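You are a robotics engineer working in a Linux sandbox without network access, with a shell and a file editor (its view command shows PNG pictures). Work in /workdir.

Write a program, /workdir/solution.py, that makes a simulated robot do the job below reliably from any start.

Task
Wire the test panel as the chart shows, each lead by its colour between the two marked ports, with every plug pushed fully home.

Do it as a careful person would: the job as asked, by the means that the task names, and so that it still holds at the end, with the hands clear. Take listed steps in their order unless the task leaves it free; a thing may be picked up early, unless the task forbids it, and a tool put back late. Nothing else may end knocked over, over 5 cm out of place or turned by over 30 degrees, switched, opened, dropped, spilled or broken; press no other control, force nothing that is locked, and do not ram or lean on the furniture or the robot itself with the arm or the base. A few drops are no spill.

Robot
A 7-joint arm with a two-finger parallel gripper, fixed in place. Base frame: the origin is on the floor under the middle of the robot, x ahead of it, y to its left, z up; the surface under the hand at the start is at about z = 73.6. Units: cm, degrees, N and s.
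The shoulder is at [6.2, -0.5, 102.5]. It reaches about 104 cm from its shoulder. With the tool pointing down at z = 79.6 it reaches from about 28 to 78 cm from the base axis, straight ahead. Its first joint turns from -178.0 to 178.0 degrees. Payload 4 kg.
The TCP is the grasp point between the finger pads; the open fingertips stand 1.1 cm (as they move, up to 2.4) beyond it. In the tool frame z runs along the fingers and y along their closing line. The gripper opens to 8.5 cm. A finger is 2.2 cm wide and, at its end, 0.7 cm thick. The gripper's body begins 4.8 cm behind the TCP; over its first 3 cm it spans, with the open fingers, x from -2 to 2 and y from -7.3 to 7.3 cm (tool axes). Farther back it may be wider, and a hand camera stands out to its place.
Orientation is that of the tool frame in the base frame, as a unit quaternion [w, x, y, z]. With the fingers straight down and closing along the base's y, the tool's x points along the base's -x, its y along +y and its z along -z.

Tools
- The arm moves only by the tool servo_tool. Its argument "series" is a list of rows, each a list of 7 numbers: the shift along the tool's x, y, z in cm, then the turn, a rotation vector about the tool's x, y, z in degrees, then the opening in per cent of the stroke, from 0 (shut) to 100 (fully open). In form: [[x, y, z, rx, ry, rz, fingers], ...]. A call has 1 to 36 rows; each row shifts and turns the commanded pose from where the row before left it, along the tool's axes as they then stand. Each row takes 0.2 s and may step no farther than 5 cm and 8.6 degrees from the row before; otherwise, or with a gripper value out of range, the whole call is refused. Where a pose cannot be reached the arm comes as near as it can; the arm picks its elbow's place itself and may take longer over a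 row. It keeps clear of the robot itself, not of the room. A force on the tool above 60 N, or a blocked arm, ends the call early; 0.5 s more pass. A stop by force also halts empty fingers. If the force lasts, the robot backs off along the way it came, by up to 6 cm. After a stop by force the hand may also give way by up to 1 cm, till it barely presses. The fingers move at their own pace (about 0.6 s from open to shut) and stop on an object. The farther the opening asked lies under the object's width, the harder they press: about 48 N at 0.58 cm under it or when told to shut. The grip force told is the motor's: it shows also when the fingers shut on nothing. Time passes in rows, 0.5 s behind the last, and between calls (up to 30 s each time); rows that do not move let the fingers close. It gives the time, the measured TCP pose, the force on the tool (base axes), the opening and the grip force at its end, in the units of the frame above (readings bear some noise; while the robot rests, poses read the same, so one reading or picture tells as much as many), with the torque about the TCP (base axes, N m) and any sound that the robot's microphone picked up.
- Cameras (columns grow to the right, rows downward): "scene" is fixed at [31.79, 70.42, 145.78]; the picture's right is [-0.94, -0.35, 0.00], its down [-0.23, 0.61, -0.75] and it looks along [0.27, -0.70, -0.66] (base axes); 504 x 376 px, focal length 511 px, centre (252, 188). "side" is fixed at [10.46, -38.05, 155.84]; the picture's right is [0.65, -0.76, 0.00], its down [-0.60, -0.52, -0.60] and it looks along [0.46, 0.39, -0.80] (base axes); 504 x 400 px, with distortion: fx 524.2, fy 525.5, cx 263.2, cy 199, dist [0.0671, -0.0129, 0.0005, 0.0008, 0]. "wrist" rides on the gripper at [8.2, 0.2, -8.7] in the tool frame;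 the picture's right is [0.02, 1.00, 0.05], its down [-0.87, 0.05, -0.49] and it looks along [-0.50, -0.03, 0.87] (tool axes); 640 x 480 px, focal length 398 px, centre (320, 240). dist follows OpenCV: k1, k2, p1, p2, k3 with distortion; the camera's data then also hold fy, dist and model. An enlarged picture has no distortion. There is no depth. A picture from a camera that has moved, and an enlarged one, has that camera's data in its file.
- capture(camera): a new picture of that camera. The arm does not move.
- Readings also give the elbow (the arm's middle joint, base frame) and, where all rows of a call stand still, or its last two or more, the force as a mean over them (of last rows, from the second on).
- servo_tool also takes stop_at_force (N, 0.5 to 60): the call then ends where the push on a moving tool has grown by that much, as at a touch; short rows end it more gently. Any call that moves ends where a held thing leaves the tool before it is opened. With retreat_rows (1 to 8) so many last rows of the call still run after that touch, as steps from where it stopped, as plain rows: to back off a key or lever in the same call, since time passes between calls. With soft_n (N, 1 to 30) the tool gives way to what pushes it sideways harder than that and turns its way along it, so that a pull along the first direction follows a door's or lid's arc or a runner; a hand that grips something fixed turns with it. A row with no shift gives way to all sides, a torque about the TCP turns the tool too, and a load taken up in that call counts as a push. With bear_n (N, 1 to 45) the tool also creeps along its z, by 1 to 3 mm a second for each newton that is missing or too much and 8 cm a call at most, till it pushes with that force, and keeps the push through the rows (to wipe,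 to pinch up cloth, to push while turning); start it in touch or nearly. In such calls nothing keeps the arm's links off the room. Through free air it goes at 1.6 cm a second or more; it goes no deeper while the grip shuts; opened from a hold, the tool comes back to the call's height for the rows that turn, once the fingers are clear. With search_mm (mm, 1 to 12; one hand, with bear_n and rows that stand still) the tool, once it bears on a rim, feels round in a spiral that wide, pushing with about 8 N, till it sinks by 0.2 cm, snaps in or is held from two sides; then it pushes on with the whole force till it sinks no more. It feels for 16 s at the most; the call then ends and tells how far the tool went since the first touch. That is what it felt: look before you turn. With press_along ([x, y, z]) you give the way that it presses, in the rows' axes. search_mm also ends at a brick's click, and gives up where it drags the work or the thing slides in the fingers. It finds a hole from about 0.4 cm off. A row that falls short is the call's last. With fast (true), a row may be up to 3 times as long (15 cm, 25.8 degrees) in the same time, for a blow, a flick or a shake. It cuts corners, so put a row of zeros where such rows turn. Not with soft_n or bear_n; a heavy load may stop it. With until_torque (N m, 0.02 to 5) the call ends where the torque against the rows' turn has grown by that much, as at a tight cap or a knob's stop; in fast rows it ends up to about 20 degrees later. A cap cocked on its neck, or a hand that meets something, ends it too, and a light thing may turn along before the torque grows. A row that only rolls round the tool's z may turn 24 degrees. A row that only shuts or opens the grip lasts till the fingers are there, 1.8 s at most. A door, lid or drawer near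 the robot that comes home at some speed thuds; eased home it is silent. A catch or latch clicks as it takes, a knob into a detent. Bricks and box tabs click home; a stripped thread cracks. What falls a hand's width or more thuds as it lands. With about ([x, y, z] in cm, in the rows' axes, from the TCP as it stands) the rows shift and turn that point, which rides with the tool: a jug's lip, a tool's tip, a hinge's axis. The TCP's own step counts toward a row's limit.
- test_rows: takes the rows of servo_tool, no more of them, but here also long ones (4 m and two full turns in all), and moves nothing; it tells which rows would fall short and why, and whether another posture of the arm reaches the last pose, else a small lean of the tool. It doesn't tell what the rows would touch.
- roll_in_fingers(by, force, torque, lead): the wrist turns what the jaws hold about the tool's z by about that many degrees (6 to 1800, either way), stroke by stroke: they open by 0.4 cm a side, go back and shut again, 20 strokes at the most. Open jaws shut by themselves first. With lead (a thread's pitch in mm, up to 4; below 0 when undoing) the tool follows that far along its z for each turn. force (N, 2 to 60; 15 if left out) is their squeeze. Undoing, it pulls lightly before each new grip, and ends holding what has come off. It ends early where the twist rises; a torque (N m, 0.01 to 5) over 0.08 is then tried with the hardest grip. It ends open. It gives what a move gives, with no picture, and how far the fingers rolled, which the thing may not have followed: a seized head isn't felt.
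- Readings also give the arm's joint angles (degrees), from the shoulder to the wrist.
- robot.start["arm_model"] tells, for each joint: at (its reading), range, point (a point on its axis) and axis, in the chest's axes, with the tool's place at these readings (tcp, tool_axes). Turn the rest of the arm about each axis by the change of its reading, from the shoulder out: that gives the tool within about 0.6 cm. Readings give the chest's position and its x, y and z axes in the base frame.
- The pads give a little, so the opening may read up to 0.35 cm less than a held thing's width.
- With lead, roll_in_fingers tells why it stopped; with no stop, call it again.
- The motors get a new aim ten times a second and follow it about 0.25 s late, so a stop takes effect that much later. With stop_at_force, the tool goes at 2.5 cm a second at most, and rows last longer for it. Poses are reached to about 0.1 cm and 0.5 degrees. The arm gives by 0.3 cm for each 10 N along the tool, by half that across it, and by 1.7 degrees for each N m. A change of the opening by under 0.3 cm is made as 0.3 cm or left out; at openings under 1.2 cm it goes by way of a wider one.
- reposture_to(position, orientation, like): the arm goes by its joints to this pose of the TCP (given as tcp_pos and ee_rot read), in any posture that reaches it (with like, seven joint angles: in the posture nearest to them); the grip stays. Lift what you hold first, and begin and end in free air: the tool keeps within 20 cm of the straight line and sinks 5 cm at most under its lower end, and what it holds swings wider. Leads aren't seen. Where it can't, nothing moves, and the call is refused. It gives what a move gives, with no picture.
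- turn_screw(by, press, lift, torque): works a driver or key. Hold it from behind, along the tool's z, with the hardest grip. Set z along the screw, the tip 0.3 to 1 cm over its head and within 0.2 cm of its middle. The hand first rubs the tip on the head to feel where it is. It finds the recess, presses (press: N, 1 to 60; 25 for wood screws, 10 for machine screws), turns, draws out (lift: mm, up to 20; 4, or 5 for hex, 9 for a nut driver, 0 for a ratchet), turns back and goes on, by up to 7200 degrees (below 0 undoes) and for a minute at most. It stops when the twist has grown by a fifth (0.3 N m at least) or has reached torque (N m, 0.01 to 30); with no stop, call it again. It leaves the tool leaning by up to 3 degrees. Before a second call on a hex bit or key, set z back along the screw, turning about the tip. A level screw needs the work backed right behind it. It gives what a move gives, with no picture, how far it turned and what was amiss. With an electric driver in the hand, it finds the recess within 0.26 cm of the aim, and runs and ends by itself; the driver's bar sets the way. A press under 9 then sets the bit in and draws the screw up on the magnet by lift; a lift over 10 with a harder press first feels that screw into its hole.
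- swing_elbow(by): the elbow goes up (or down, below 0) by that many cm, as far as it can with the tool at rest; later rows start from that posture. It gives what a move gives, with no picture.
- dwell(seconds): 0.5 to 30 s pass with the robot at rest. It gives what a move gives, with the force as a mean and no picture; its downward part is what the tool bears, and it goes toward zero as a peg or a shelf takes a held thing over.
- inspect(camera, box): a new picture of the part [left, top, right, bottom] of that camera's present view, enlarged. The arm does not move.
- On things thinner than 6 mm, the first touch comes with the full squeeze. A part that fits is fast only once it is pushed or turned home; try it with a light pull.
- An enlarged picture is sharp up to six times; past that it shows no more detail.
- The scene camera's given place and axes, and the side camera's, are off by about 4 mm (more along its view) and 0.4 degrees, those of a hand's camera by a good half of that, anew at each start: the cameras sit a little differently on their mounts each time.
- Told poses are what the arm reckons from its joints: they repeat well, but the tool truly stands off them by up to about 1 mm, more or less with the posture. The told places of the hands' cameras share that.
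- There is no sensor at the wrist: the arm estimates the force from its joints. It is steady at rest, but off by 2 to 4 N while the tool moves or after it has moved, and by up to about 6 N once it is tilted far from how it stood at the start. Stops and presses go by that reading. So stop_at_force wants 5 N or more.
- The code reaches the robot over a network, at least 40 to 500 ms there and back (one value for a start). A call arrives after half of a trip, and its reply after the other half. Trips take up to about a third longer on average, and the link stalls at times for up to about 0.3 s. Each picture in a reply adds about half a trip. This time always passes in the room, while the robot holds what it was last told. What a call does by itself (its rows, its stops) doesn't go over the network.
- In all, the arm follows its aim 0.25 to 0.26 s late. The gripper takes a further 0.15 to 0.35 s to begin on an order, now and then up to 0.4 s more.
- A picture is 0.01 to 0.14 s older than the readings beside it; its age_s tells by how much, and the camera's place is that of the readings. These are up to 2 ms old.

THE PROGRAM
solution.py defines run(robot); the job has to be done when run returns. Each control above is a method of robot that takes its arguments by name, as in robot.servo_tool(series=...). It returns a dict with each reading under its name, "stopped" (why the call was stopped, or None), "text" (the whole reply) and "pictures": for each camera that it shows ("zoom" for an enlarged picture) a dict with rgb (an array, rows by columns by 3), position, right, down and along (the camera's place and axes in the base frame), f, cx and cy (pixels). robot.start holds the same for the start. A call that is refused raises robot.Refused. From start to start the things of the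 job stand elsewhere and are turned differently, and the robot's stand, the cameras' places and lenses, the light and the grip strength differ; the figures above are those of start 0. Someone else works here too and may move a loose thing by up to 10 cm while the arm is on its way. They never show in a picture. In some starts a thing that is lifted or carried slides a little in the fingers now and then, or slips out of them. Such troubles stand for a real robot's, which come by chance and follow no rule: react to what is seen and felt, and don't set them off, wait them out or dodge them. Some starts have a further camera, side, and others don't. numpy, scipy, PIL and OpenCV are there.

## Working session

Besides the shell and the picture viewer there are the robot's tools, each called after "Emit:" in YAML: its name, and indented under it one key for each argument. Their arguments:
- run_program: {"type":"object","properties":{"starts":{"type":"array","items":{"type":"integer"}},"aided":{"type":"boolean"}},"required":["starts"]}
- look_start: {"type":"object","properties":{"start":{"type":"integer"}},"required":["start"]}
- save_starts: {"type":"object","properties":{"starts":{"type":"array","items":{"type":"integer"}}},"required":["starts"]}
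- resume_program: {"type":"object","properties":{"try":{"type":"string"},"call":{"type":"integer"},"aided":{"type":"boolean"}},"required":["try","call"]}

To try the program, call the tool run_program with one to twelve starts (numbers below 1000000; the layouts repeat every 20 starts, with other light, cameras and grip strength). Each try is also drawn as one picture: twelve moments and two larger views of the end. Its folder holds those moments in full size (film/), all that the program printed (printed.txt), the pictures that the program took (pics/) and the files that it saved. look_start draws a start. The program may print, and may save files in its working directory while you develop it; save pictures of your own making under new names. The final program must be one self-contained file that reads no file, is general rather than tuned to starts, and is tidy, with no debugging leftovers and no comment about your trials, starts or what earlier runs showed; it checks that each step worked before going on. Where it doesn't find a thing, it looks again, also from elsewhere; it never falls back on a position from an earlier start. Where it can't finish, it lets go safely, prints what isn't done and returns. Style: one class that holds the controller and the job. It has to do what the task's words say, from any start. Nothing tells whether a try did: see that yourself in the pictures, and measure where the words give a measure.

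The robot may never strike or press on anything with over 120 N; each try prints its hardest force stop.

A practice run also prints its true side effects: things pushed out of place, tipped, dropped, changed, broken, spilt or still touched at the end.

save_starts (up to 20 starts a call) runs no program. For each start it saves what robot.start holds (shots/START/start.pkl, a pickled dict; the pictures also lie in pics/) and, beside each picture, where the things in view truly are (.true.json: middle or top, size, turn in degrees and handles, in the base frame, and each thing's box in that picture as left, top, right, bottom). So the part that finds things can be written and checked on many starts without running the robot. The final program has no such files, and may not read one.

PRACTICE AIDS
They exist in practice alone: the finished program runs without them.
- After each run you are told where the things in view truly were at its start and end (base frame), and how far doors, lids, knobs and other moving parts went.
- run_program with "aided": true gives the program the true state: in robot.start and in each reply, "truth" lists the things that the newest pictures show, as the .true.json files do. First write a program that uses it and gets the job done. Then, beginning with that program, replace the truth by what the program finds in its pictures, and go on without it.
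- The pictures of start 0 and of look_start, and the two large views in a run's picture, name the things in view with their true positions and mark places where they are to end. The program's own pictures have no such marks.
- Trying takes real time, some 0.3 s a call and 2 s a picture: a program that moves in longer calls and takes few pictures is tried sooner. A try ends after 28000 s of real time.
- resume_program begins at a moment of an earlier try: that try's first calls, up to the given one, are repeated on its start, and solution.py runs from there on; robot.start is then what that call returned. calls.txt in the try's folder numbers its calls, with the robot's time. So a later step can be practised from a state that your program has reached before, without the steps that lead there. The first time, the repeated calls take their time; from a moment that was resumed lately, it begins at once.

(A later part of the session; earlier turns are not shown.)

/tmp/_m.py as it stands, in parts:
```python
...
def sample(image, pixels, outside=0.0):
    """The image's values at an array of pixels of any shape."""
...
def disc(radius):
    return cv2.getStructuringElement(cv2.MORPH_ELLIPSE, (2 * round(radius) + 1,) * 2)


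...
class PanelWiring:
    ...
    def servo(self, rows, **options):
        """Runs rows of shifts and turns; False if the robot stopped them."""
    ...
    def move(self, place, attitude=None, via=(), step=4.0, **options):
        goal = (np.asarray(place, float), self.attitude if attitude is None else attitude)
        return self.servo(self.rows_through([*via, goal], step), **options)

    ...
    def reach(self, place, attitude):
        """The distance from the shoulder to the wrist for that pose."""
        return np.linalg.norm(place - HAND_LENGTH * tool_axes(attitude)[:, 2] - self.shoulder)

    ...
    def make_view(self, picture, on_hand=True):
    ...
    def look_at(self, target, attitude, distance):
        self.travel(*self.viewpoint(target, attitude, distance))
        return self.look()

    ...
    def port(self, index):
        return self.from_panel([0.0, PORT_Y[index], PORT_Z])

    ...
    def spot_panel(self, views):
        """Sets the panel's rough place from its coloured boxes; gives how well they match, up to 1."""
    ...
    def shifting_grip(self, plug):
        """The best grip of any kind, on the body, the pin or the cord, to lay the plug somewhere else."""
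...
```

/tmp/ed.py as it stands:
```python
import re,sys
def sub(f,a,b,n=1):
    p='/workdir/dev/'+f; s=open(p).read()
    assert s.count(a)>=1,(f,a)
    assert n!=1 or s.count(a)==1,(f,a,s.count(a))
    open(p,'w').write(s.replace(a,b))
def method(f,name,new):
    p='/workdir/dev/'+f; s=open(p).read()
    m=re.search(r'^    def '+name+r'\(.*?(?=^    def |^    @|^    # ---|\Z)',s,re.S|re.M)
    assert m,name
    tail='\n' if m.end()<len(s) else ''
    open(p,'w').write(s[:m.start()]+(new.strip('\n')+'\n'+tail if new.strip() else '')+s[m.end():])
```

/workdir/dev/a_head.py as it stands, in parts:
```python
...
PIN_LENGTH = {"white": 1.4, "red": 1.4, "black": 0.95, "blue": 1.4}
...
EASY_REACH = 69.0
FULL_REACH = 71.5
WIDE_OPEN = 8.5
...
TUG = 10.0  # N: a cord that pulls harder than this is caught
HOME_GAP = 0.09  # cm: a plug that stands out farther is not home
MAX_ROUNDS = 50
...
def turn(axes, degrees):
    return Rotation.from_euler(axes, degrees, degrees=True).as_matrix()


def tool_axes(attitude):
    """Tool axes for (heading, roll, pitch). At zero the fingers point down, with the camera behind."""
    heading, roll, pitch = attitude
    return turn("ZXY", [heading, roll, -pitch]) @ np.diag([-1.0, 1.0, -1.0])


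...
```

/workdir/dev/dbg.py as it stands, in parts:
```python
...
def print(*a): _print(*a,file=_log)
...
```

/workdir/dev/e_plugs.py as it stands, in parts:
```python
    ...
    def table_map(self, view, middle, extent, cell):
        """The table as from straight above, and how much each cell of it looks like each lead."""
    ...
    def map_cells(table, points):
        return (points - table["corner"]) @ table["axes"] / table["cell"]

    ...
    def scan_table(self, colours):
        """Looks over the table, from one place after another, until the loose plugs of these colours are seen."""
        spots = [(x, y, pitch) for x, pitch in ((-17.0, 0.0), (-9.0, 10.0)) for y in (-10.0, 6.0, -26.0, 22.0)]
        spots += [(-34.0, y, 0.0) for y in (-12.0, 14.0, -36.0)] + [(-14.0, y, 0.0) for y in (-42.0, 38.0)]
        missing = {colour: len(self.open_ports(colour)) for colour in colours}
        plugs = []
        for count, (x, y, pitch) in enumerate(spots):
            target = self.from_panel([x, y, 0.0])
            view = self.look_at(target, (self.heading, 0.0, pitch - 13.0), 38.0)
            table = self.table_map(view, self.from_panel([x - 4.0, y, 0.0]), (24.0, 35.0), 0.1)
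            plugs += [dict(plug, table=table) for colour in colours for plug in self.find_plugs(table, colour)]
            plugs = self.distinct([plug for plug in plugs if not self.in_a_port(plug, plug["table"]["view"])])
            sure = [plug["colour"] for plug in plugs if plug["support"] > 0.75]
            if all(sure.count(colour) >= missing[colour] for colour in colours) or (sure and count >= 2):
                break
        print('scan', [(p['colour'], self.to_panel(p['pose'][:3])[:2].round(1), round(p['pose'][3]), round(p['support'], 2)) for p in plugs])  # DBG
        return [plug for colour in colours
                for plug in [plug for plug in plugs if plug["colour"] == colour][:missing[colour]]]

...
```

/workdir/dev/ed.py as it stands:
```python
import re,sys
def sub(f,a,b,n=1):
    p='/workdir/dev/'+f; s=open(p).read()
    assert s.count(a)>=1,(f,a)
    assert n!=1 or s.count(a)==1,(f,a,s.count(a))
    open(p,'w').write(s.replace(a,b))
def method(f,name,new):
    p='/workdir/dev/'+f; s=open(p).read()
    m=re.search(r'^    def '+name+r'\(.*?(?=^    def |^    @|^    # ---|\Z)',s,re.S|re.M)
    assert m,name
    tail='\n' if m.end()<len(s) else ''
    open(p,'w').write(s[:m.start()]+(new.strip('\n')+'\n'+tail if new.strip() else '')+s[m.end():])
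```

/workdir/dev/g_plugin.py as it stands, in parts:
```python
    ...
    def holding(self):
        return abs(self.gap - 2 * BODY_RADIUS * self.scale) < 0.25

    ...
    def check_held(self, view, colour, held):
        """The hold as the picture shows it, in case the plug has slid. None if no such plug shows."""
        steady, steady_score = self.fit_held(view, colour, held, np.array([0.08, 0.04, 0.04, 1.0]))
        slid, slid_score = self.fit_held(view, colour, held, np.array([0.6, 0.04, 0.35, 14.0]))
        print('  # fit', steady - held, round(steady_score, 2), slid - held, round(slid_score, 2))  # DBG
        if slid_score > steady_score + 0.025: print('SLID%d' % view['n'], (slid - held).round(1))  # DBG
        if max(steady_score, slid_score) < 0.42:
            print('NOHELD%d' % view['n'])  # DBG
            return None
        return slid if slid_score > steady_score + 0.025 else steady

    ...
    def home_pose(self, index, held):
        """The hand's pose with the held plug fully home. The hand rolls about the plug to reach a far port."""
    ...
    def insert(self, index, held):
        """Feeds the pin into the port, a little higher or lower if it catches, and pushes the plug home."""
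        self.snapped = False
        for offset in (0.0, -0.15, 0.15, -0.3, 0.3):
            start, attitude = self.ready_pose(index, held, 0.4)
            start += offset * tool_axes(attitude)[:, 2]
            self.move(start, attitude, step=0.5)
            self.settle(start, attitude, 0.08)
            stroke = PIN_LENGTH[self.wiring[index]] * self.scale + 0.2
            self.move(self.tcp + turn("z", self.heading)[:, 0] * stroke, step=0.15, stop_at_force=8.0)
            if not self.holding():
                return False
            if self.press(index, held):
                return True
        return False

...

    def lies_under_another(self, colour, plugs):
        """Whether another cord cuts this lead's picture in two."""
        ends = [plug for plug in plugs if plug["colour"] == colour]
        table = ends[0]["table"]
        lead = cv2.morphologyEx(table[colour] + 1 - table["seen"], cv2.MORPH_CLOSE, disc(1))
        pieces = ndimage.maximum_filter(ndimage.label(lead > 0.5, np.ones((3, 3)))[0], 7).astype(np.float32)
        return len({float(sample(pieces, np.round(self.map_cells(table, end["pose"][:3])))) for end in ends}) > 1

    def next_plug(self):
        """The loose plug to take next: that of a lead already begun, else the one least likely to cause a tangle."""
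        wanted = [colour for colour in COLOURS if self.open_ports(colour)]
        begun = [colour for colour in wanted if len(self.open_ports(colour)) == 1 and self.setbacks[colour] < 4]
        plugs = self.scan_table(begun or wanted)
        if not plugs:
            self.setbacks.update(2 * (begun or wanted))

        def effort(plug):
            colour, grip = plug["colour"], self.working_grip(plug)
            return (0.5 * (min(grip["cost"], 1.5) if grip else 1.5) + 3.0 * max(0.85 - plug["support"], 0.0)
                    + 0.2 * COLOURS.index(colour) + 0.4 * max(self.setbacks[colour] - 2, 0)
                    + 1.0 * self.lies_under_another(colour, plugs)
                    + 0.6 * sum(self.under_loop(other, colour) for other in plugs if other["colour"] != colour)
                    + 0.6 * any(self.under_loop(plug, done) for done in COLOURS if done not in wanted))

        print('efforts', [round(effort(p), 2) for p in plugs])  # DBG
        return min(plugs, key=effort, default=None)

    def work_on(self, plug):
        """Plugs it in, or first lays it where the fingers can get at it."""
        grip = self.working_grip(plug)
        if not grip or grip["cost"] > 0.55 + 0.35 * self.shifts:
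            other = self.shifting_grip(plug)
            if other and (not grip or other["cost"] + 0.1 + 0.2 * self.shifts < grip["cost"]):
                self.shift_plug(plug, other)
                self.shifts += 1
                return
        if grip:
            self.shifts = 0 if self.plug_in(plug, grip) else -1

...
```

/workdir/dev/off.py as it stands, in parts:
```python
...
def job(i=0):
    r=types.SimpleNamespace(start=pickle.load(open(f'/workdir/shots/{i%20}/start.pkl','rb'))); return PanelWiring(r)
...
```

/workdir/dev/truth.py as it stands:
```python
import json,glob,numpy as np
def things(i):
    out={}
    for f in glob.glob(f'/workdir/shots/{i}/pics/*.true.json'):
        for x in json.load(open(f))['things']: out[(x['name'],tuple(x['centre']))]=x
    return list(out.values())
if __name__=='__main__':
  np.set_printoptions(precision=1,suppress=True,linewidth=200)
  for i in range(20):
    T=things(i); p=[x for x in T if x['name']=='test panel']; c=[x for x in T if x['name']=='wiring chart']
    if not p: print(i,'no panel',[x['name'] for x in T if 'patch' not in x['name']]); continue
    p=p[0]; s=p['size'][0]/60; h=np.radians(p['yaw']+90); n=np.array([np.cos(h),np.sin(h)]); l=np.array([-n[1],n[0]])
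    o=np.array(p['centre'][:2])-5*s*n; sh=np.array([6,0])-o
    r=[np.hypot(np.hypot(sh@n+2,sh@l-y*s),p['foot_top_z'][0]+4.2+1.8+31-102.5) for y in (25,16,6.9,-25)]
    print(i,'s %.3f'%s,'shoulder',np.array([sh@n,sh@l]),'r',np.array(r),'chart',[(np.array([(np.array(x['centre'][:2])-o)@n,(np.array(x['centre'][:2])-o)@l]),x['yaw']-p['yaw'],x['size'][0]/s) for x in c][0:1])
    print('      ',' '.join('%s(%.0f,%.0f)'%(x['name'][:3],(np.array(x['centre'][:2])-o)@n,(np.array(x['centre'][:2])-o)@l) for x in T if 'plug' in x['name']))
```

View /workdir/v/m.jpg

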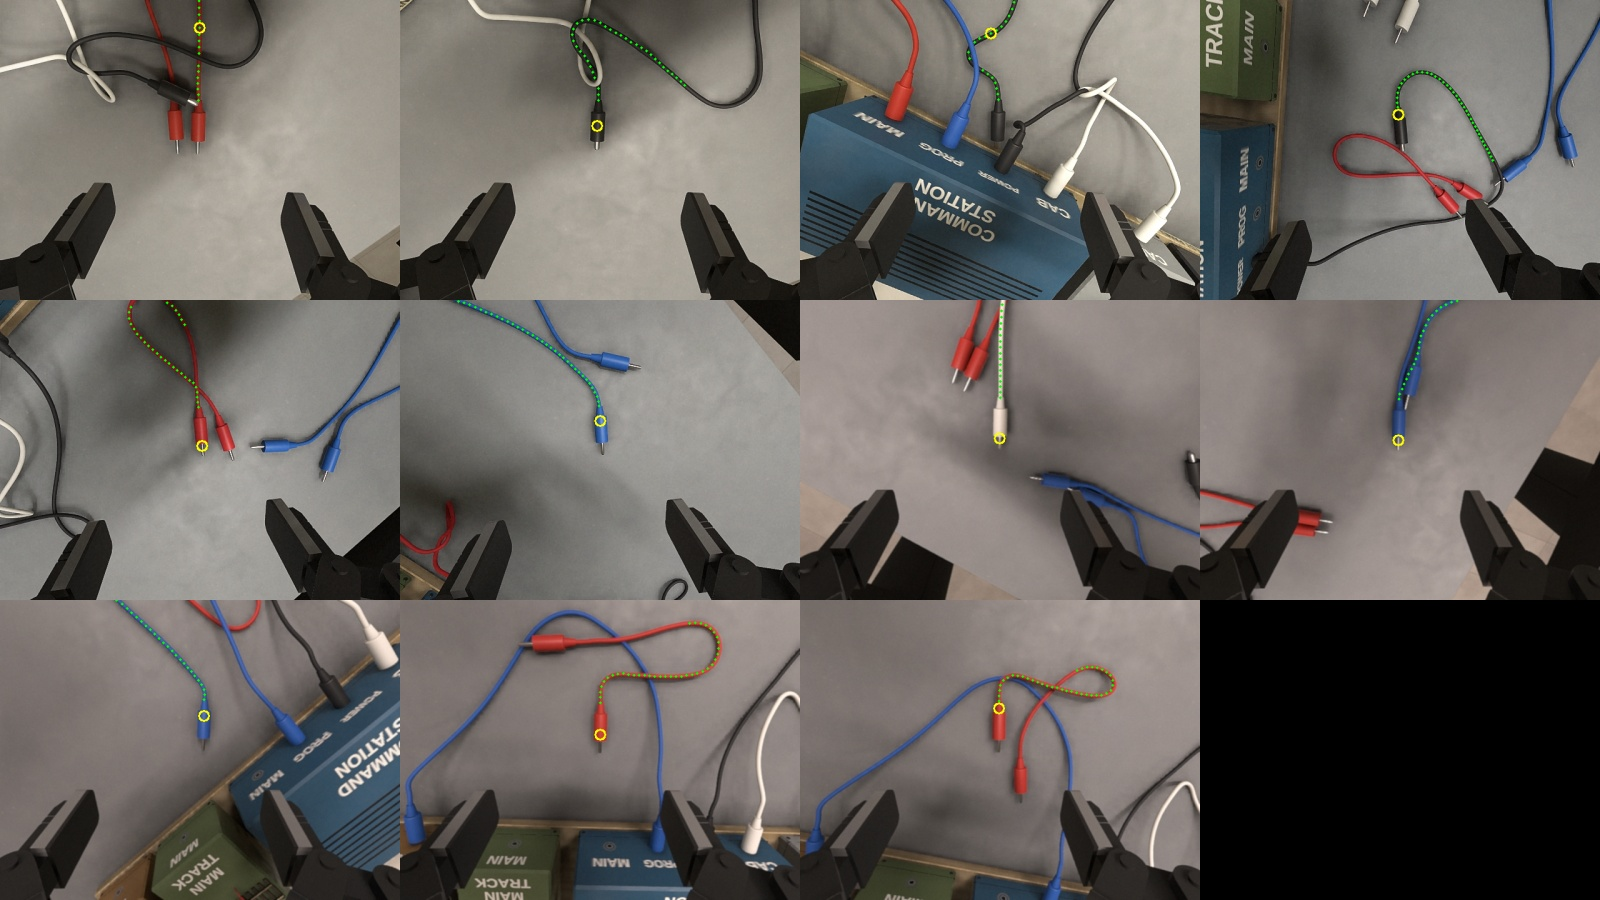

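```bash
cd /workdir && grep -h "# port" runs/01[01]_*/log.txt | sed 's/.*port \([0-9]\).*, \(0\.[0-9][0-9]\)[0-9]*)\]/\1:\2/' | sort | tr '\n' ' '; cat > /tmp/e.py <<'E'
from ed import *
method('g_plugin.py','press','''
    def twist_strokes(self, index, held):
        """Turns to and fro about the plug's axis, over a span that the arm reaches at that port."""
        home, attitude = self.home_pose(index, held)
        body = home + tool_axes(attitude) @ held[:3]
        rolled = {steps: attitude + [0.0, TWIST_STEP * steps, 0.0] for steps in range(-6, 7)}
        free = [0] + [steps for steps, leant in rolled.items()
                      if abs(leant[1]) < 44.0 and self.reach(body - tool_axes(leant) @ held[:3], leant) < FULL_REACH]
        low = max(min(free), min(-3, max(free) - 6))
        high = min(max(free), low + 6)
        return TWIST_STEP * np.repeat([1, -1, 1, 0], [high, high - low, -low, 1])

    def press(self, index, held):
        """Twists the plug in until it snaps home. False if its pin is not in the port.

        A straight push would have to be hard enough to shove the loose panel away.
        """
        home, _ = self.home_pose(index, held)
        inward, strokes = turn("z", self.heading)[:, 0], self.twist_strokes(index, held)
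        pin_length = PIN_LENGTH[self.wiring[index]] * self.scale
        short, push = pin_length, 0.0
        for cycle in range(20):
            seated = self.snapped or (short < 0.1 and push > 7.0)
            feed = 0.2 / len(strokes) if push < 8.0 + 0.6 * cycle else 0.0
            axis = inward @ self.axes
            self.servo([*(np.r_[feed * axis, stroke * axis] for stroke in strokes), *np.zeros((2, 6))],
                       about=held[:3].tolist())
            short, push = (home - self.tcp) @ inward, -self.force @ inward
            print('  push', self.wiring[index], index, np.r_[(self.tcp - home) @ turn('z', self.heading), (self.force @ turn('z', self.heading))[1:], len(strokes)], round(push, 1), self.snapped)  # DBG
            astray = np.linalg.norm(home - self.tcp - short * inward) > 0.5
            missed = not self.snapped and (astray or not self.holding() or (short > pin_length - 0.35 and push > 8.0))
            if seated or missed or short < -0.5:
                break
        self.move(self.tcp - inward * (np.clip(push / 20.0, 0.0, 1.5) + 0.6 * missed), step=0.3)
        return not missed
''')
sub('g_plugin.py','step=0.15, stop_at_force=8.0','step=0.15, stop_at_force=6.0')
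sub('g_plugin.py','steady_score + 0.025','steady_score + 0.05',2)
sub('g_plugin.py','slid_score) < 0.42','slid_score) < 0.33')
sub('a_head.py','HOME_GAP =','TWIST_STEP = 5.0  # degrees for each row\nHOME_GAP =')
sub('a_head.py','FULL_REACH = 71.5','FULL_REACH = 72.0')
E
./py /tmp/e.py; cat > /tmp/a.py <<'E'
from off import *
for s in range(20):
    j=job(s); j.spot_panel([j.lens]+[j.make_view(p,False) for n,p in j.robot.start['pictures'].items() if n!='wrist'])
    h=np.array([-0.75,0,1.8,0]); o=[]
    for i in range(8):
        p,a=j.home_pose(i,h); st=np.cumsum(j.twist_strokes(i,h)); o.append('%.0f/%d[%d,%d]'%(j.reach(p,a),a[1],st.min(),st.max()))
    print(s,j.origin[:2],j.heading,*o)
E
./py /tmp/a.py
```

```text
  # port 1 []   # port 2 []   # port 3 []   # port 5 []   # port 5 []   # port 6 [] 0:0.62 0:0.62 0:0.67 0:0.70 0:0.76 0:0.80 1:0.63 1:0.72 1:0.73 1:0.74 1:0.76 1:0.77 1:0.77 1:0.79 1:0.79 2:0.78 2:0.79 2:0.80 2:0.80 2:0.81 2:0.81 2:0.82 2:0.83 2:0.83 2:0.83 2:0.84 3:0.63 3:0.63 3:0.68 3:0.69 3:0.70 3:0.72 3:0.74 4:0.67 4:0.78 4:0.79 4:0.79 4:0.80 4:0.81 4:0.81 4:0.82 4:0.82 4:0.83 4:0.84 4:0.86 5:0.78 5:0.78 5:0.78 5:0.79 5:0.79 5:0.81 5:0.82 5:0.82 5:0.84 6:0.80 6:0.81 6:0.82 6:0.82 6:0.82 6:0.82 6:0.82 6:0.83 6:0.83 7:0.67 7:0.74 7:0.75 7:0.77 7:0.77 7:0.78 7:0.78 7:0.78 7:0.84 0 [69.5 11.5] -5.25 69/16[-5,25] 69/2[-10,20] 65/0[-15,15] 64/0[-15,15] 62/0[-15,15] 62/0[-15,15] 61/0[-15,15] 61/0[-15,15]
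1 [59.5 40. ] 12.0 70/28[-5,15] 69/14[-5,25] 69/0[-10,20] 66/0[-15,15] 64/0[-15,15] 63/0[-15,15] 60/0[-15,15] 59/0[-15,15]
2 [71.  16.5] -9.5 70/28[-5,15] 69/14[-5,25] 69/0[-10,20] 67/0[-15,15] 65/0[-15,15] 63/0[-15,15] 61/0[-15,15] 60/0[-15,15]
3 [64.5 36.5] 10.25 71/32[-5,10] 69/20[-5,20] 69/6[-10,20] 68/0[-10,20] 67/0[-15,15] 65/0[-15,15] 63/0[-15,15] 63/0[-15,15]
4 [69.5 25.5] 7.75 70/26[-5,15] 69/14[-10,20] 69/2[-15,15] 68/0[-15,15] 66/0[-15,15] 66/0[-15,15] 65/0[-15,15] 65/0[-15,15]
5 [66.  8.] -6.5 69/4[-10,20] 65/0[-15,15] 61/0[-15,15] 60/0[-15,15] 59/0[-15,15] 58/0[-15,15] 57/0[-15,15] 58/0[-15,15]
6 [68.  4.] -12.0 69/10[-5,25] 67/0[-15,15] 63/0[-15,15] 61/0[-15,15] 60/0[-15,15] 59/0[-15,15] 58/0[-15,15] 59/0[-15,15]
7 [69. 20.] 9.0 69/14[-10,20] 69/0[-10,20] 66/0[-15,15] 65/0[-15,15] 64/0[-15,15] 64/0[-15,15] 64/0[-15,15] 66/0[-15,15]
8 [75.  2.] -9.5 70/26[-5,15] 70/14[-10,20] 69/2[-15,15] 68/0[-15,15] 67/0[-15,15] 66/0[-15,15] 66/0[-15,15] 67/0[-15,15]
9 [70.5 19. ] -4.0 70/26[-5,15] 69/14[-5,25] 69/0[-10,20] 67/0[-15,15] 65/0[-15,15] 64/0[-15,15] 62/0[-15,15] 62/0[-15,15]
10 [73.5  5. ] -5.25 70/20[-5,20] 69/8[-10,20] 68/0[-15,15] 67/0[-15,15] 66/0[-15,15] 65/0[-15,15] 65/0[-15,15] 67/0[-15,15]
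11 [ 48. -50.] -60.0 70/12[-5,25] 69/0[-10,20] 65/0[-15,15] 64/0[-15,15] 63/0[-15,15] 63/0[-15,15] 63/0[-15,15] 64/0[-15,15]
12 [61.5 30. ] 5.25 69/18[-5,25] 69/4[-10,20] 65/0[-15,15] 63/0[-15,15] 61/0[-15,15] 59/0[-15,15] 57/0[-15,15] 57/0[-15,15]
13 [64.  30.5] 12.0 70/18[-5,25] 69/6[-10,20] 66/0[-15,15] 65/0[-15,15] 63/0[-15,15] 62/0[-15,15] 62/0[-15,15] 62/0[-15,15]
14 [68.5 26.5] 6.5 70/26[-5,15] 69/14[-10,20] 69/0[-10,20] 67/0[-15,15] 66/0[-15,15] 65/0[-15,15] 64/0[-15,15] 64/0[-15,15]
15 [73.   7.5] -2.75 70/18[-5,25] 69/6[-10,20] 67/0[-15,15] 66/0[-15,15] 66/0[-15,15] 65/0[-15,15] 65/0[-15,15] 67/0[-15,15]
16 [73.  7.] -12.0 70/26[-5,15] 69/12[-5,25] 68/0[-10,20] 67/0[-15,15] 65/0[-15,15] 64/0[-15,15] 63/0[-15,15] 63/0[-15,15]
17 [70.  24.5] -5.25 70/34[-5,5] 69/20[-5,20] 69/6[-10,20] 68/0[-10,20] 66/0[-15,15] 64/0[-15,15] 62/0[-15,15] 60/0[-15,15]
18 [61.5 33.5] 18.25 69/14[-5,25] 69/0[-10,20] 65/0[-15,15] 64/0[-15,15] 63/0[-15,15] 62/0[-15,15] 62/0[-15,15] 63/0[-15,15]
19 [67.  12.5] -7.0 69/12[-5,25] 68/0[-10,20] 64/0[-15,15] 62/0[-15,15] 60/0[-15,15] 59/0[-15,15] 58/0[-15,15] 58/0[-15,15]
```

```bash
cd /workdir && cat > /tmp/e.py <<'E'
from ed import *
method('g_plugin.py','twist_strokes','''
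    def twist_strokes(self, index, held):
        """Steps that turn the plug to and fro about its axis, within the arm's reach and clear of the next port."""
        home, attitude = self.home_pose(index, held)
        body = home + tool_axes(attitude) @ held[:3]
        rolled = {roll: attitude + [0.0, roll, 0.0] for roll in range(-24, 25)}
        free = [0] + [roll for roll, leant in rolled.items()
                      if abs(leant[1]) < 40.0 and self.reach(body - tool_axes(leant) @ held[:3], leant) < FULL_REACH]
        low = max(min(free), min(-12, max(free) - 24))
        high = min(max(free), low + 24)
        strokes = np.diff([0, high, low, high, low, 0])
        counts = np.abs(strokes) // 5 + 1
        return np.repeat(strokes / counts, counts)
''')
sub('g_plugin.py','feed = 0.2 / len(strokes) if push < 8.0 + 0.6 * cycle else 0.0','feed = np.clip((7.0 + 0.5 * cycle - push) / 20.0, 0.1 * seated, 0.25) / len(strokes)')
sub('g_plugin.py','short, push = pin_length, 0.0','short, push = pin_length, -self.force @ inward')
sub('g_plugin.py','pin_length - 0.35 and push > 8.0','pin_length - 0.35 and push > 7.5')
method('g_plugin.py','lies_under_another','''
    def lies_under_another(self, colour, plugs, tables):
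        """Whether another cord cuts this lead in two in any of the pictures."""
        ends = np.array([plug["pose"][:3] for plug in plugs if plug["colour"] == colour])
        for table in tables:
            lead = cv2.morphologyEx(table[colour] + 1 - table["seen"], cv2.MORPH_CLOSE, disc(1))
            pieces = ndimage.maximum_filter(ndimage.label(lead > 0.5, np.ones((3, 3)))[0], 7).astype(np.float32)
            if len(set(sample(pieces, np.round(self.map_cells(table, ends)))) - {0}) > 1:
                return True
        return False
''')
sub('g_plugin.py','plugs = self.scan_table(begun or wanted)','plugs, tables = self.scan_table(begun or wanted)')
sub('g_plugin.py','self.lies_under_another(colour, plugs)','self.lies_under_another(colour, plugs, tables[:2])')
sub('e_plugs.py','''        spots = [(x, y, pitch) for x, pitch in ((-17.0, 0.0), (-9.0, 10.0)) for y in (-10.0, 6.0, -26.0, 22.0)]
''','''        spots = [(x, y, pitch) for y in (-10.0, 8.0, -26.0, 22.0) for x, pitch in ((-17.0, 0.0), (-7.0, 8.0))]
''')
sub('e_plugs.py','''        plugs = []
        for count, (x, y, pitch) in enumerate(spots):''','''        plugs, tables = [], []
        for x, y, pitch in spots:''')
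sub('e_plugs.py','''            plugs += [dict(plug, table=table)''','''            tables.append(table)
            plugs += [dict(plug, table=table)''')
sub('e_plugs.py','''            if all(sure.count(colour) >= missing[colour] for colour in colours) or (sure and count >= 2):
''','''            complete = all(sure.count(colour) >= missing[colour] for colour in colours)
            if sure and len(tables) >= (min(len(colours), 2) if complete else 5):
''')
sub('e_plugs.py','''if plug["colour"] == colour][:missing[colour]]]''','''if plug["colour"] == colour][:missing[colour]]], tables''')
sub('g_plugin.py','''            other = self.shifting_grip(plug)
''','''            other = self.shifting_grip(plug)
            if not grip and (not other or other["cost"] > 0.7):
                middle = plug["pose"][:3] - 10.0 * turn("z", self.heading)[:, 0]
                view = self.look_at(middle, (self.heading, 0.0, -12.0), 29.0)
                plug = dict(plug, table=self.table_map(view, middle, (22.0, 22.0), 0.07))
                other = self.shifting_grip(plug) or other
''')
E
./py /tmp/e.py; grep -h -B2 "# port . \[\]" runs/01[01]_*/log.txt | cut -c1-200; grep -l "# port . \[\]" runs/01[01]_*/log.txt; ./mk full
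```

```text
  # fit [-0.068  0.034 -0.003  0.187] 0.49 [-0.355  0.044  0.316  5.256] 0.52
held black 71 [ -0.495   0.011   1.578 -11.542] ('TRUE', array([ -0.21,   0.  ,   0.28,  25.1 ,   0.2 , -10.  ]))
  # port 3 []
--
  # fit [ 0.013 -0.052 -0.012  0.625] 0.73 [ 0.021 -0.052 -0.019  0.67 ] 0.73
held white 20 [-0.515 -0.052  1.815  0.915] ('TRUE', array([-0.02,  0.02, -0.06, -0.29,  0.54,  0.  ]))
  # port 2 []
--
  # fit [-0.036 -0.064 -0.012  0.876] 0.8 [-0.043 -0.063 -0.005  0.975] 0.8
held red 50 [-0.588 -0.064  1.855  0.746] ('TRUE', array([-0.01,  0.03, -0.01, -0.76,  0.86,  0.  ]))
  # port 5 []
--
  # fit [ 0.05  -0.057  0.003  0.721] 0.79 [ 0.055 -0.055 -0.     0.788] 0.79
held red 61 [-0.491 -0.057  1.766  0.953] ('TRUE', array([-0.05, -0.  , -0.06,  0.6 ,  0.96,  0.  ]))
  # port 5 []
--
  # fit [ 0.138  0.009  0.062 -2.146] 0.57 [ 0.132  0.015  0.039 -3.48 ] 0.59
held red 72 [-1.018 -0.007  2.04   7.02 ] ('TRUE', array([-0.04, -0.13, -0.18, -4.99, -1.99,  0.  ]))
  # port 6 []
--
  # fit [ 0.045 -0.019  0.004  1.33 ] 0.6 [ 0.031 -0.019  0.023  1.757] 0.6
held white 25 [-0.716 -0.019  1.907  1.628] ('TRUE', array([-0.06, -0.05, -0.12,  0.27,  1.34,  1.  ]))
  # port 1 []
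runs/010_start0/log.txt
runs/010_start5/log.txt
runs/011_start1/log.txt
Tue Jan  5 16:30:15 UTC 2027
```

Emit:
run_program:
  starts: [0,8,10,12,13,14,17,3]
  aided: true

```text
start 0: the program ran to its end; ended at 870 s after 356 calls; force stops 0; side effects: none; picture: runs/013_start0/film.png
truly, at the start (base frame, cm): black patch lead middle [57.7, -6.9, 74.1]; black patch plug middle [51.7, 5.2, 74.3], turned 11.0 degrees; black patch plug middle [58.7, 5.1, 74.3], turned -21.0 degrees; white patch lead middle [54.5, -16.1, 74.0]; white patch plug middle [52.7, -6.0, 74.3], turned -166.0 degrees; white patch plug middle [61.5, -8.7, 74.3], turned 146.0 degrees; red patch lead middle [55.2, 14.8, 74.0]; red patch plug middle [46.7, 20.1, 74.3], turned -132.0 degrees; red patch plug middle [49.2, 21.6, 74.3], turned -130.0 degrees; blue patch lead middle [38.2, -9.6, 73.9]; blue patch plug middle [36.1, 6.1, 74.3], turned 171.0 degrees; blue patch plug middle [45.9, 1.9, 74.3], turned 173.0 degrees; test panel middle [74.6, 11.2, 78.1], turned -96.0 degrees; wiring chart middle [92.4, 5.3, 86.0], turned -100.0 degrees
truly, at the end (base frame, cm): black patch lead middle [58.5, 24.3, 75.4]; black patch plug middle [69.9, 38.0, 77.8], turned 86.0 degrees; black patch plug middle [67.5, 14.4, 77.8], turned -104.0 degrees; white patch lead middle [61.4, 24.8, 76.0]; white patch plug middle [68.2, 19.1, 77.8], turned 83.0 degrees; white patch plug middle [69.2, 28.6, 77.8], turned 84.0 degrees; red patch lead middle [58.9, 1.1, 76.0]; red patch plug middle [65.8, -4.7, 77.8], turned -96.0 degrees; red patch plug middle [66.7, 4.8, 77.8], turned 84.0 degrees; blue patch lead middle [55.6, 1.5, 75.3]; blue patch plug middle [67.2, 9.6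, 77.8], turned 83.0 degrees; blue patch plug middle [64.8, -14.1, 77.8], turned 84.0 degrees; test panel middle [74.7, 11.2, 78.1], turned -96.0 degrees

start 8: the program ran to its end; ended at 1004 s after 448 calls; force stops 0; side effects: none; picture: runs/013_start8/film.png
truly, at the start (base frame, cm): black patch lead middle [56.6, -35.4, 73.5]; black patch plug middle [50.2, -22.8, 73.7], turned -43.0 degrees; black patch plug middle [62.1, -23.6, 73.7], turned -135.0 degrees; white patch lead middle [57.9, -15.1, 73.5]; white patch plug middle [53.0, -6.6, 73.7], turned -166.0 degrees; white patch plug middle [57.1, -5.6, 73.7], turned -168.0 degrees; red patch lead middle [59.9, 3.9, 73.4]; red patch plug middle [50.4, 2.6, 73.7], turned -94.0 degrees; red patch plug middle [50.7, 4.2, 73.7], turned -88.0 degrees; blue patch lead middle [41.7, -24.5, 73.4]; blue patch plug middle [43.1, -13.6, 73.7], turned 180.0 degrees; blue patch plug middle [43.2, -9.3, 73.7], turned -166.0 degrees
truly, at the end (base frame, cm): black patch lead middle [65.0, 17.3, 75.4]; black patch plug middle [73.6, 4.7, 77.2], turned -85.0 degrees; black patch plug middle [78.0, 27.8, 77.2], turned 79.0 degrees; white patch lead middle [66.9, 14.0, 75.4]; white patch plug middle [76.5, 18.6, 77.2], turned -100.0 degrees; white patch plug middle [74.8, 9.3, 77.2], turned 79.0 degrees; red patch lead middle [65.1, -9.9, 75.2]; red patch plug middle [70.4, -14.0, 77.2], turned 81.0 degrees; red patch plug middle [72.1, -4.8, 77.2], turned 79.0 degrees; blue patch lead middle [62.4, -14.6, 75.2]; blue patch plug middle [68.6, -23.2, 77.2], turned 80.0 degrees; blue patch plug middle [73.0, -0.1, 77.2], turned 79.0 degrees; test panel middle [80.5, 0.9, 77.5], turned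 -101.0 degrees

start 10: the program ran to its end; ended at 109 s after 46 calls; force stops 0; side effects: none; picture: runs/013_start10/film.png
truly, at the start (base frame, cm): black patch lead middle [52.6, -12.8, 74.3]; black patch plug middle [46.4, 0.0, 74.6], turned -165.0 degrees; black patch plug middle [56.6, 1.0, 74.6], turned 148.0 degrees; white patch lead middle [59.2, -15.7, 74.3]; white patch plug middle [58.4, -5.4, 74.6], turned 178.0 degrees; white patch plug middle [62.0, -7.1, 74.6], turned 165.0 degrees; red patch lead middle [59.5, 9.4, 74.3]; red patch plug middle [49.9, 8.4, 74.6], turned -97.0 degrees; red patch plug middle [50.3, 12.8, 74.7], turned -99.0 degrees; blue patch lead middle [36.8, -22.7, 74.2]; blue patch plug middle [39.4, -8.4, 74.6], turned 154.0 degrees; blue patch plug middle [42.8, -10.5, 74.6], turned 153.0 degrees
truly, at the end (base frame, cm): black patch lead middle [52.6, -12.8, 74.3]; black patch plug middle [46.4, 0.0, 74.6], turned -165.0 degrees; black patch plug middle [56.6, 1.0, 74.6], turned 148.0 degrees; white patch lead middle [59.2, -15.7, 74.3]; white patch plug middle [58.4, -5.4, 74.6], turned 178.0 degrees; white patch plug middle [62.0, -7.1, 74.6], turned 165.0 degrees; red patch lead middle [59.5, 9.4, 74.3]; red patch plug middle [49.9, 8.4, 74.6], turned -97.0 degrees; red patch plug middle [50.3, 12.8, 74.7], turned -99.0 degrees; blue patch lead middle [36.8, -22.7, 74.2]; blue patch plug middle [39.4, -8.4, 74.6], turned 154.0 degrees; blue patch plug middle [42.8, -10.5, 74.6], turned 153.0 degrees; test panel middle [77.8, 5.6, 78.5], turned -95.0 degrees

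start 12: the program ran to its end; ended at 603 s after 269 calls; force stops 0; side effects: none; picture: runs/013_start12/film.png
truly, at the start (base frame, cm): black patch lead middle [49.1, 8.1, 74.7]; black patch plug middle [44.7, 21.3, 75.0], turned -171.0 degrees; black patch plug middle [48.7, 21.9, 75.0], turned -171.0 degrees; white patch lead middle [53.3, 7.8, 75.0]; white patch plug middle [52.5, 17.8, 75.0], turned 179.0 degrees; white patch plug middle [55.9, 16.8, 75.1], turned 178.0 degrees; red patch lead middle [47.9, 31.5, 75.3]; red patch plug middle [39.7, 24.4, 75.0], turned -32.0 degrees; red patch plug middle [43.6, 29.6, 75.0], turned -3.0 degrees; blue patch lead middle [38.1, -6.1, 74.7]; blue patch plug middle [34.3, 9.3, 75.0], turned 165.0 degrees; blue patch plug middle [36.1, 4.4, 75.0], turned -147.0 degrees; test panel middle [67.2, 31.9, 79.0], turned -84.0 degrees
truly, at the end (base frame, cm): black patch lead middle [48.0, 44.9, 75.8]; black patch plug middle [59.3, 33.6, 78.6], turned 94.0 degrees; black patch plug middle [56.8, 58.0, 78.7], turned 96.0 degrees; white patch lead middle [50.6, 43.2, 76.8]; white patch plug middle [59.1, 38.6, 78.7], turned 95.0 degrees; white patch plug middle [58.1, 48.4, 78.7], turned 96.0 degrees; red patch lead middle [55.2, 18.2, 76.9]; red patch plug middle [60.6, 23.8, 78.7], turned 95.0 degrees; red patch plug middle [61.6, 14.0, 78.7], turned 96.0 degrees; blue patch lead middle [49.2, 14.2, 76.0]; blue patch plug middle [60.1, 28.7, 78.7], turned 94.0 degrees; blue patch plug middle [62.6, 4.3, 78.6], turned 95.0 degrees; test panel middle [67.2, 31.9, 79.0], turned -84.0 degrees

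start 13: the program ran to its end; ended at 783 s after 327 calls; force stops 0; side effects: none; picture: runs/013_start13/film.png
truly, at the start (base frame, cm): black patch lead middle [42.7, -2.2, 74.4]; black patch plug middle [37.0, 10.3, 74.7], turned -165.0 degrees; black patch plug middle [40.9, 11.3, 74.7], turned -165.0 degrees; white patch lead middle [62.2, -4.5, 74.5]; white patch plug middle [57.3, 0.3, 74.7], turned -168.0 degrees; white patch plug middle [64.7, 7.7, 74.8], turned 167.0 degrees; red patch lead middle [51.5, 25.7, 75.2]; red patch plug middle [45.6, 20.6, 74.7], turned -176.0 degrees; red patch plug middle [43.1, 23.4, 74.7], turned -66.0 degrees; blue patch lead middle [51.7, -7.8, 74.5]; blue patch plug middle [36.3, -2.3, 74.7], turned -118.0 degrees; blue patch plug middle [48.1, 4.2, 74.7], turned -95.0 degrees
truly, at the end (base frame, cm): black patch lead middle [48.9, 38.0, 75.4]; black patch plug middle [58.7, 51.6, 77.8], turned 98.0 degrees; black patch plug middle [62.8, 30.9, 77.8], turned 99.0 degrees; white patch lead middle [54.8, 35.9, 76.6]; white patch plug middle [62.2, 35.1, 77.8], turned 101.0 degrees; white patch plug middle [60.5, 43.4, 77.8], turned 101.0 degrees; red patch lead middle [57.8, 17.0, 76.1]; red patch plug middle [66.4, 14.1, 77.8], turned 100.0 degrees; red patch plug middle [64.7, 22.4, 77.8], turned 101.0 degrees; blue patch lead middle [60.5, 13.3, 75.7]; blue patch plug middle [68.0, 5.9, 77.8], turned 101.0 degrees; blue patch plug middle [63.9, 26.7, 77.8], turned 101.0 degrees; test panel middle [69.8, 30.0, 78.1], turned -79.0 degrees

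start 14: the program ran to its end; ended at 855 s after 314 calls; force stops 0; side effects: none; picture: runs/013_start14/film.png
truly, at the start (base frame, cm): black patch lead middle [48.5, 4.1, 75.2]; black patch plug middle [46.4, 15.1, 75.6], turned -39.0 degrees; black patch plug middle [42.0, 16.0, 75.5], turned -160.0 degrees; white patch lead middle [56.2, 7.4, 75.6]; white patch plug middle [58.7, 16.9, 75.5], turned 154.0 degrees; white patch plug middle [62.3, 15.1, 75.5], turned 154.0 degrees; red patch lead middle [51.5, 23.4, 75.2]; red patch plug middle [42.2, 26.4, 75.5], turned -124.0 degrees; red patch plug middle [44.4, 29.8, 75.5], turned -125.0 degrees; blue patch lead middle [40.5, -2.9, 75.3]; blue patch plug middle [36.4, 5.4, 75.5], turned -59.0 degrees; blue patch plug middle [35.0, 11.0, 75.6], turned -59.0 degrees; test panel middle [73.4, 28.1, 79.5], turned -86.0 degrees
truly, at the end (base frame, cm): black patch lead middle [59.2, 47.2, 77.5]; black patch plug middle [65.6, 30.0, 79.1], turned -82.0 degrees; black patch plug middle [63.9, 54.4, 79.1], turned 94.0 degrees; white patch lead middle [57.3, 39.6, 77.2]; white patch plug middle [65.5, 35.0, 79.1], turned 93.0 degrees; white patch plug middle [64.8, 44.7, 79.1], turned 94.0 degrees; red patch lead middle [59.9, 13.3, 77.6]; red patch plug middle [66.5, 20.2, 79.1], turned 94.0 degrees; red patch plug middle [67.2, 10.4, 79.2], turned 94.0 degrees; blue patch lead middle [62.3, 7.6, 76.4]; blue patch plug middle [67.9, 0.8, 79.2], turned -88.0 degrees; blue patch plug middle [66.2, 25.1, 79.1], turned 77.0 degrees; test panel middle [73.4, 28.1, 79.5], turned -86.0 degrees

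start 17: the program ran to its end; ended at 777 s after 330 calls; force stops 0; side effects: none; picture: runs/013_start17/film.png
truly, at the start (base frame, cm): black patch lead middle [56.3, -0.9, 73.6]; black patch plug middle [53.7, 12.6, 73.9], turned -179.0 degrees; black patch plug middle [57.7, 12.7, 73.9], turned -179.0 degrees; white patch lead middle [49.4, -12.0, 73.8]; white patch plug middle [52.7, -2.7, 73.9], turned 148.0 degrees; white patch plug middle [55.5, -5.3, 73.9], turned 146.0 degrees; red patch lead middle [55.1, 16.8, 73.8]; red patch plug middle [46.8, 18.7, 74.0], turned -114.0 degrees; red patch plug middle [45.6, 17.2, 73.9], turned -96.0 degrees; blue patch lead middle [43.6, -4.5, 73.6]; blue patch plug middle [40.6, 6.6, 73.9], turned -128.0 degrees; blue patch plug middle [40.9, 9.6, 73.9], turned -164.0 degrees; test panel middle [75.6, 20.8, 77.4], turned -97.0 degrees
truly, at the end (base frame, cm): black patch lead middle [58.3, 35.6, 74.7]; black patch plug middle [71.7, 45.4, 77.1], turned 82.0 degrees; black patch plug middle [69.1, 23.8, 77.1], turned 81.0 degrees; white patch lead middle [62.2, 31.2, 75.4]; white patch plug middle [70.9, 36.8, 77.1], turned 83.0 degrees; white patch plug middle [69.9, 28.2, 77.1], turned 83.0 degrees; red patch lead middle [59.4, 9.7, 76.1]; red patch plug middle [68.3, 15.0, 77.1], turned 83.0 degrees; red patch plug middle [67.2, 6.3, 77.1], turned -97.0 degrees; blue patch lead middle [55.4, 9.9, 74.6]; blue patch plug middle [68.8, 19.4, 77.1], turned 81.0 degrees; blue patch plug middle [66.2, -2.3, 77.1], turned 85.0 degrees; test panel middle [75.6, 20.8, 77.4], turned -97.0 degrees

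start 3: the program ran to its end; ended at 919 s after 331 calls; force stops 0; side effects: none; picture: runs/013_start3/film.png
truly, at the start (base frame, cm): black patch lead middle [60.7, 10.2, 75.2]; black patch plug middle [53.4, 21.8, 75.6], turned -157.0 degrees; black patch plug middle [57.1, 23.4, 75.6], turned -157.0 degrees; white patch lead middle [56.6, 6.7, 76.1]; white patch plug middle [51.2, 15.8, 75.6], turned 172.0 degrees; white patch plug middle [63.3, 15.2, 75.6], turned 160.0 degrees; red patch lead middle [48.3, 29.9, 75.8]; red patch plug middle [41.0, 21.9, 75.6], turned -62.0 degrees; red patch plug middle [39.9, 30.0, 75.6], turned -38.0 degrees; blue patch lead middle [38.4, 3.8, 75.4]; blue patch plug middle [34.3, 17.1, 75.6], turned -163.0 degrees; blue patch plug middle [39.6, 16.9, 75.6], turned 171.0 degrees
truly, at the end (base frame, cm): black patch lead middle [54.3, 41.4, 78.3]; black patch plug middle [61.8, 37.9, 78.8], turned -71.0 degrees; black patch plug middle [57.5, 59.7, 78.8], turned -78.0 degrees; white patch lead middle [52.1, 44.6, 77.5]; white patch plug middle [61.1, 42.3, 78.8], turned 99.0 degrees; white patch plug middle [59.4, 51.1, 78.8], turned 101.0 degrees; red patch lead middle [57.8, 27.2, 78.0]; red patch plug middle [65.4, 20.3, 78.8], turned -79.0 degrees; red patch plug middle [63.7, 29.1, 78.9], turned 101.0 degrees; blue patch lead middle [59.6, 16.9, 76.5]; blue patch plug middle [67.1, 11.6, 78.9], turned 101.0 degrees; blue patch plug middle [62.8, 33.5, 78.8], turned 98.0 degrees; test panel middle [69.1, 37.0, 79.1], turned -79.0 degrees
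```

```bash
cd /workdir && ./br runs/013_* | sed 's/ end-\?0\.[12] snap//g' | awk '/^r[0-9]+ c[0-9]+ v[0-9]+: s[0-9] ex-[a-z]+ P\([0-9] n[0-9] max[0-9]\) ok[0-9]$/ {printf "%s%s,%s ", $6,$7,$8; next} {print}'
```

```text
##### runs/013_start0
 survey 41 0.014 chart8
r0 c20 v13: s8 ex-red SLID17 [-0.1 -0.   0.   4.7] P(5 n7 max7) ok5
r1 c53 v19: s1 ex-red shift [ 5. -1.] 3 covered G(0.2,-0.0)
r2 c69 v22: s1 ex-red P(6 n7 max8 end0.1 NO) gap6=0.15/1.0 P(6 n4 max10) ok6
P(2n8,max8) r4 c148 v34: s1 ex-white shift [-5.  4.] 3 G(0.5,0.0)
r5 c164 v37: s1 ex-white G(0.2,-0.1) P(1 n8 max7) ok1
r6 c197 v42: s4 ex-blue P(4 n6 max10) ok4
r7 c229 v48: s1 ex-blue G(0.2,0.1) P(7 n5 max10) ok7
r8 c260 v53: s2 ex-black G(0.0,0.2) P(3 n6 max8) ok3
r9 c290 v58: s1 ex-black shift [-4. -5.] 4 G(0.3,0.0)
r10 c306 v61: s1 ex-black P(0 n7 max10 end0.3 snap) ok0 gap0=-0.07/0.73 ok1 ok2 ok3 ok4 ok5 ok6 ok7 END [0, 1, 2, 3, 4, 5, 6, 7] real 1311.1206426620483
##### runs/013_start10
 POSTURE POSTURE POSTURE POSTURE POSTURE POSTURE POSTURE POSTURE Not done: the test panel was not found. POSTURE END [] real 57.81683039665222
##### runs/013_start12
 survey 42 0.021 chart8
P(2n3,max4) P(1n3,max3) P(3n2,max4) r3 c104 v30: s1 ex-black P(0 n4 max6) gap0=-0.07/0.68
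r4 c133 v35: s4 ex-red G(0.2,0.0) P(5 n7 max9) ok5
P(6n3,max7) P(4n3,max3) r7 c221 v51: s1 ex-blue P(7 n5 max10) ok7 gap0=-0.07/0.67 ok1 ok2 ok3 ok4 ok5 ok6 ok7 END [0, 1, 2, 3, 4, 5, 6, 7] real 820.6671352386475
##### runs/013_start13
 survey 40 0.024 chart8
r0 c20 v13: s9 ex-white G(0.1,-0.0) P(2 n7 max8) ok2
P(1n6,max8) r2 c83 v24: s6 ex-red G(0.1,0.0) P(5 n4 max7 end0.1 NO) gap5=0.07/1.0
r3 c113 v30: s1 ex-red G(0.1,-0.0) P(6 n6 max11) ok6
P(3n5,max7) r5 c174 v41: s3 OOR ex-black P(0 n5 max6) ok0
r6 c219 v54: s2 ex-blue G(0.1,0.0) P(4 n7 max9) ok4
r7 c250 v59: s1 OOR ex-blue G(0.5,-0.1) P(7 n6 max8) ok7 ok0 ok1 ok2 ok3 ok4 gap5=0.11/1.0 P(5 n2 max5) ok5 ok6 ok7 END [0, 1, 2, 3, 4, 5, 6, 7] real 1077.0605299472809
##### runs/013_start14
 survey 41 0.009 chart8
P(2n6,max7) P(1n6,max7) r2 c83 v24: s6 ex-red P(5 n5 max10) ok5
P(6n4,max7) P(3n5,max6) r5 c176 v41: s1 ex-black NOPORT44 FAIL 1.37 None gap0=0.99/0.1
r6 c200 v46: s1 ex-black G(0.0,0.2) P(0 n6 max6) gap0=-0.09/0.67
P(4n7,max8) r8 c265 v58: s1 ex-blue P(7 n5 max8) ok7 gap0=-0.09/0.69 ok1 ok2 ok3 ok4 ok5 ok6 ok7 END [0, 1, 2, 3, 4, 5, 6, 7] real 1109.8820407390594
##### runs/013_start17
 survey 41 0.035 chart8
r0 c20 v13: s8 ex-white shift [-5.  6.] 2 G(0.2,-0.1)
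P(2n4,max7) P(1n7,max6) P(3n4,max6) r4 c129 v34: s1 ex-black P(0 n4 max4) gap0=-0.09/0.72
r5 c157 v39: s4 ex-red shift [ 2. -6.] 2 G(0.3,0.0)
r6 c175 v43: s4 ex-red P(5 n5 max11) ok5
r7 c206 v49: s1 ex-red G(0.4,-0.0) P(6 n7 max7) ok6
r8 c238 v54: s3 ex-blue shift [-2. -5.] 2 G(0.1,0.0)
P(4n4,max7) r10 c282 v62: s1 ex-blue P(7 n5 max6) ok7 T(0.0,0.3,0.2) gap0=-0.08/0.72 T(-0.0,-0.3,-0.1) ok1 ok2 ok3 ok4 ok5 ok6 ok7 END [0, 1, 2, 3, 4, 5, 6, 7] real 1026.1659672260284
##### runs/013_start3
 survey 43 0.019 chart8
r0 c20 v13: s8 ex-white P(2 n7 max10) ok2
r1 c53 v19: s1 ex-white G(0.5,0.1) P(1 n8 max11 end0.3 snap) ok1
r2 c85 v24: s6 ex-black G(0.1,0.0) P(3 n5 max10) ok3
r3 c116 v30: s1 ex-black NOPORT37 FAIL 1.24 None gap0=0.60/0.11
r4 c148 v39: s1 ex-black P(0 n7 max9) gap0=-0.09/0.65
P(4n9,max9) P(7n5,max8) P(5n7,max7) r8 c280 v62: s1 ex-red G(0.5,0.2) P(6 n7 max8) ok6 gap0=-0.09/0.67 ok1 ok2 ok3 ok4 ok5 ok6 ok7 END [0, 1, 2, 3, 4, 5, 6, 7] real 1380.9328470230103
##### runs/013_start8
 survey 42 0.031 chart8
P(2n6,max7) r1 c52 v19: s1 ex-white G(0.1,-0.0) P(1 n6 max6) ok1
P(3n5,max7) r3 c114 v30: s1 ex-black P(0 n7 max9) gap0=-0.09/0.67
r4 c146 v35: s4 ex-blue G(0.1,-0.0) P(4 n6 max9) ok4
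r5 c184 v44: s1 ex-blue shift [-8. -7.] 9 G(0.6,0.4)
r6 c205 v49: s1 ex-blue G(0.5,0.0) FAIL 1.36 None gap7=-0.08/0.16
r7 c240 v59: s1 ex-blue FAIL 1.32 None gap7=-0.08/0.15
r8 c264 v63: s2 ex-blue shift [-7.  8.] 8 G(0.6,0.4)
r9 c281 v66: s3 ex-red shift [ 5. -3.] 5 G(0.3,0.0)
r10 c299 v70: s3 ex-red G(0.4,-0.0) P(5 n8 max9) ok5
P(6n7,max9) r12 c366 v81: s1 ex-blue shift [-2. 13.] 4 G(0.2,0.1)
r13 c382 v84: s1 ex-blue shift [ 5. -0.] 1
r14 c398 v87: s1 ex-blue P(7 n7 max8) ok7 T(0.1,0.2,0.1) gap0=-0.07/0.69 T(0.0,-0.2,0.0) ok1 ok2 ok3 T(-0.0,-0.2,0.1) ok4 T(0.1,0.2,-0.1) ok5 ok6 ok7 END [0, 1, 2, 3, 4, 5, 6, 7] real 1462.9709212779999
```

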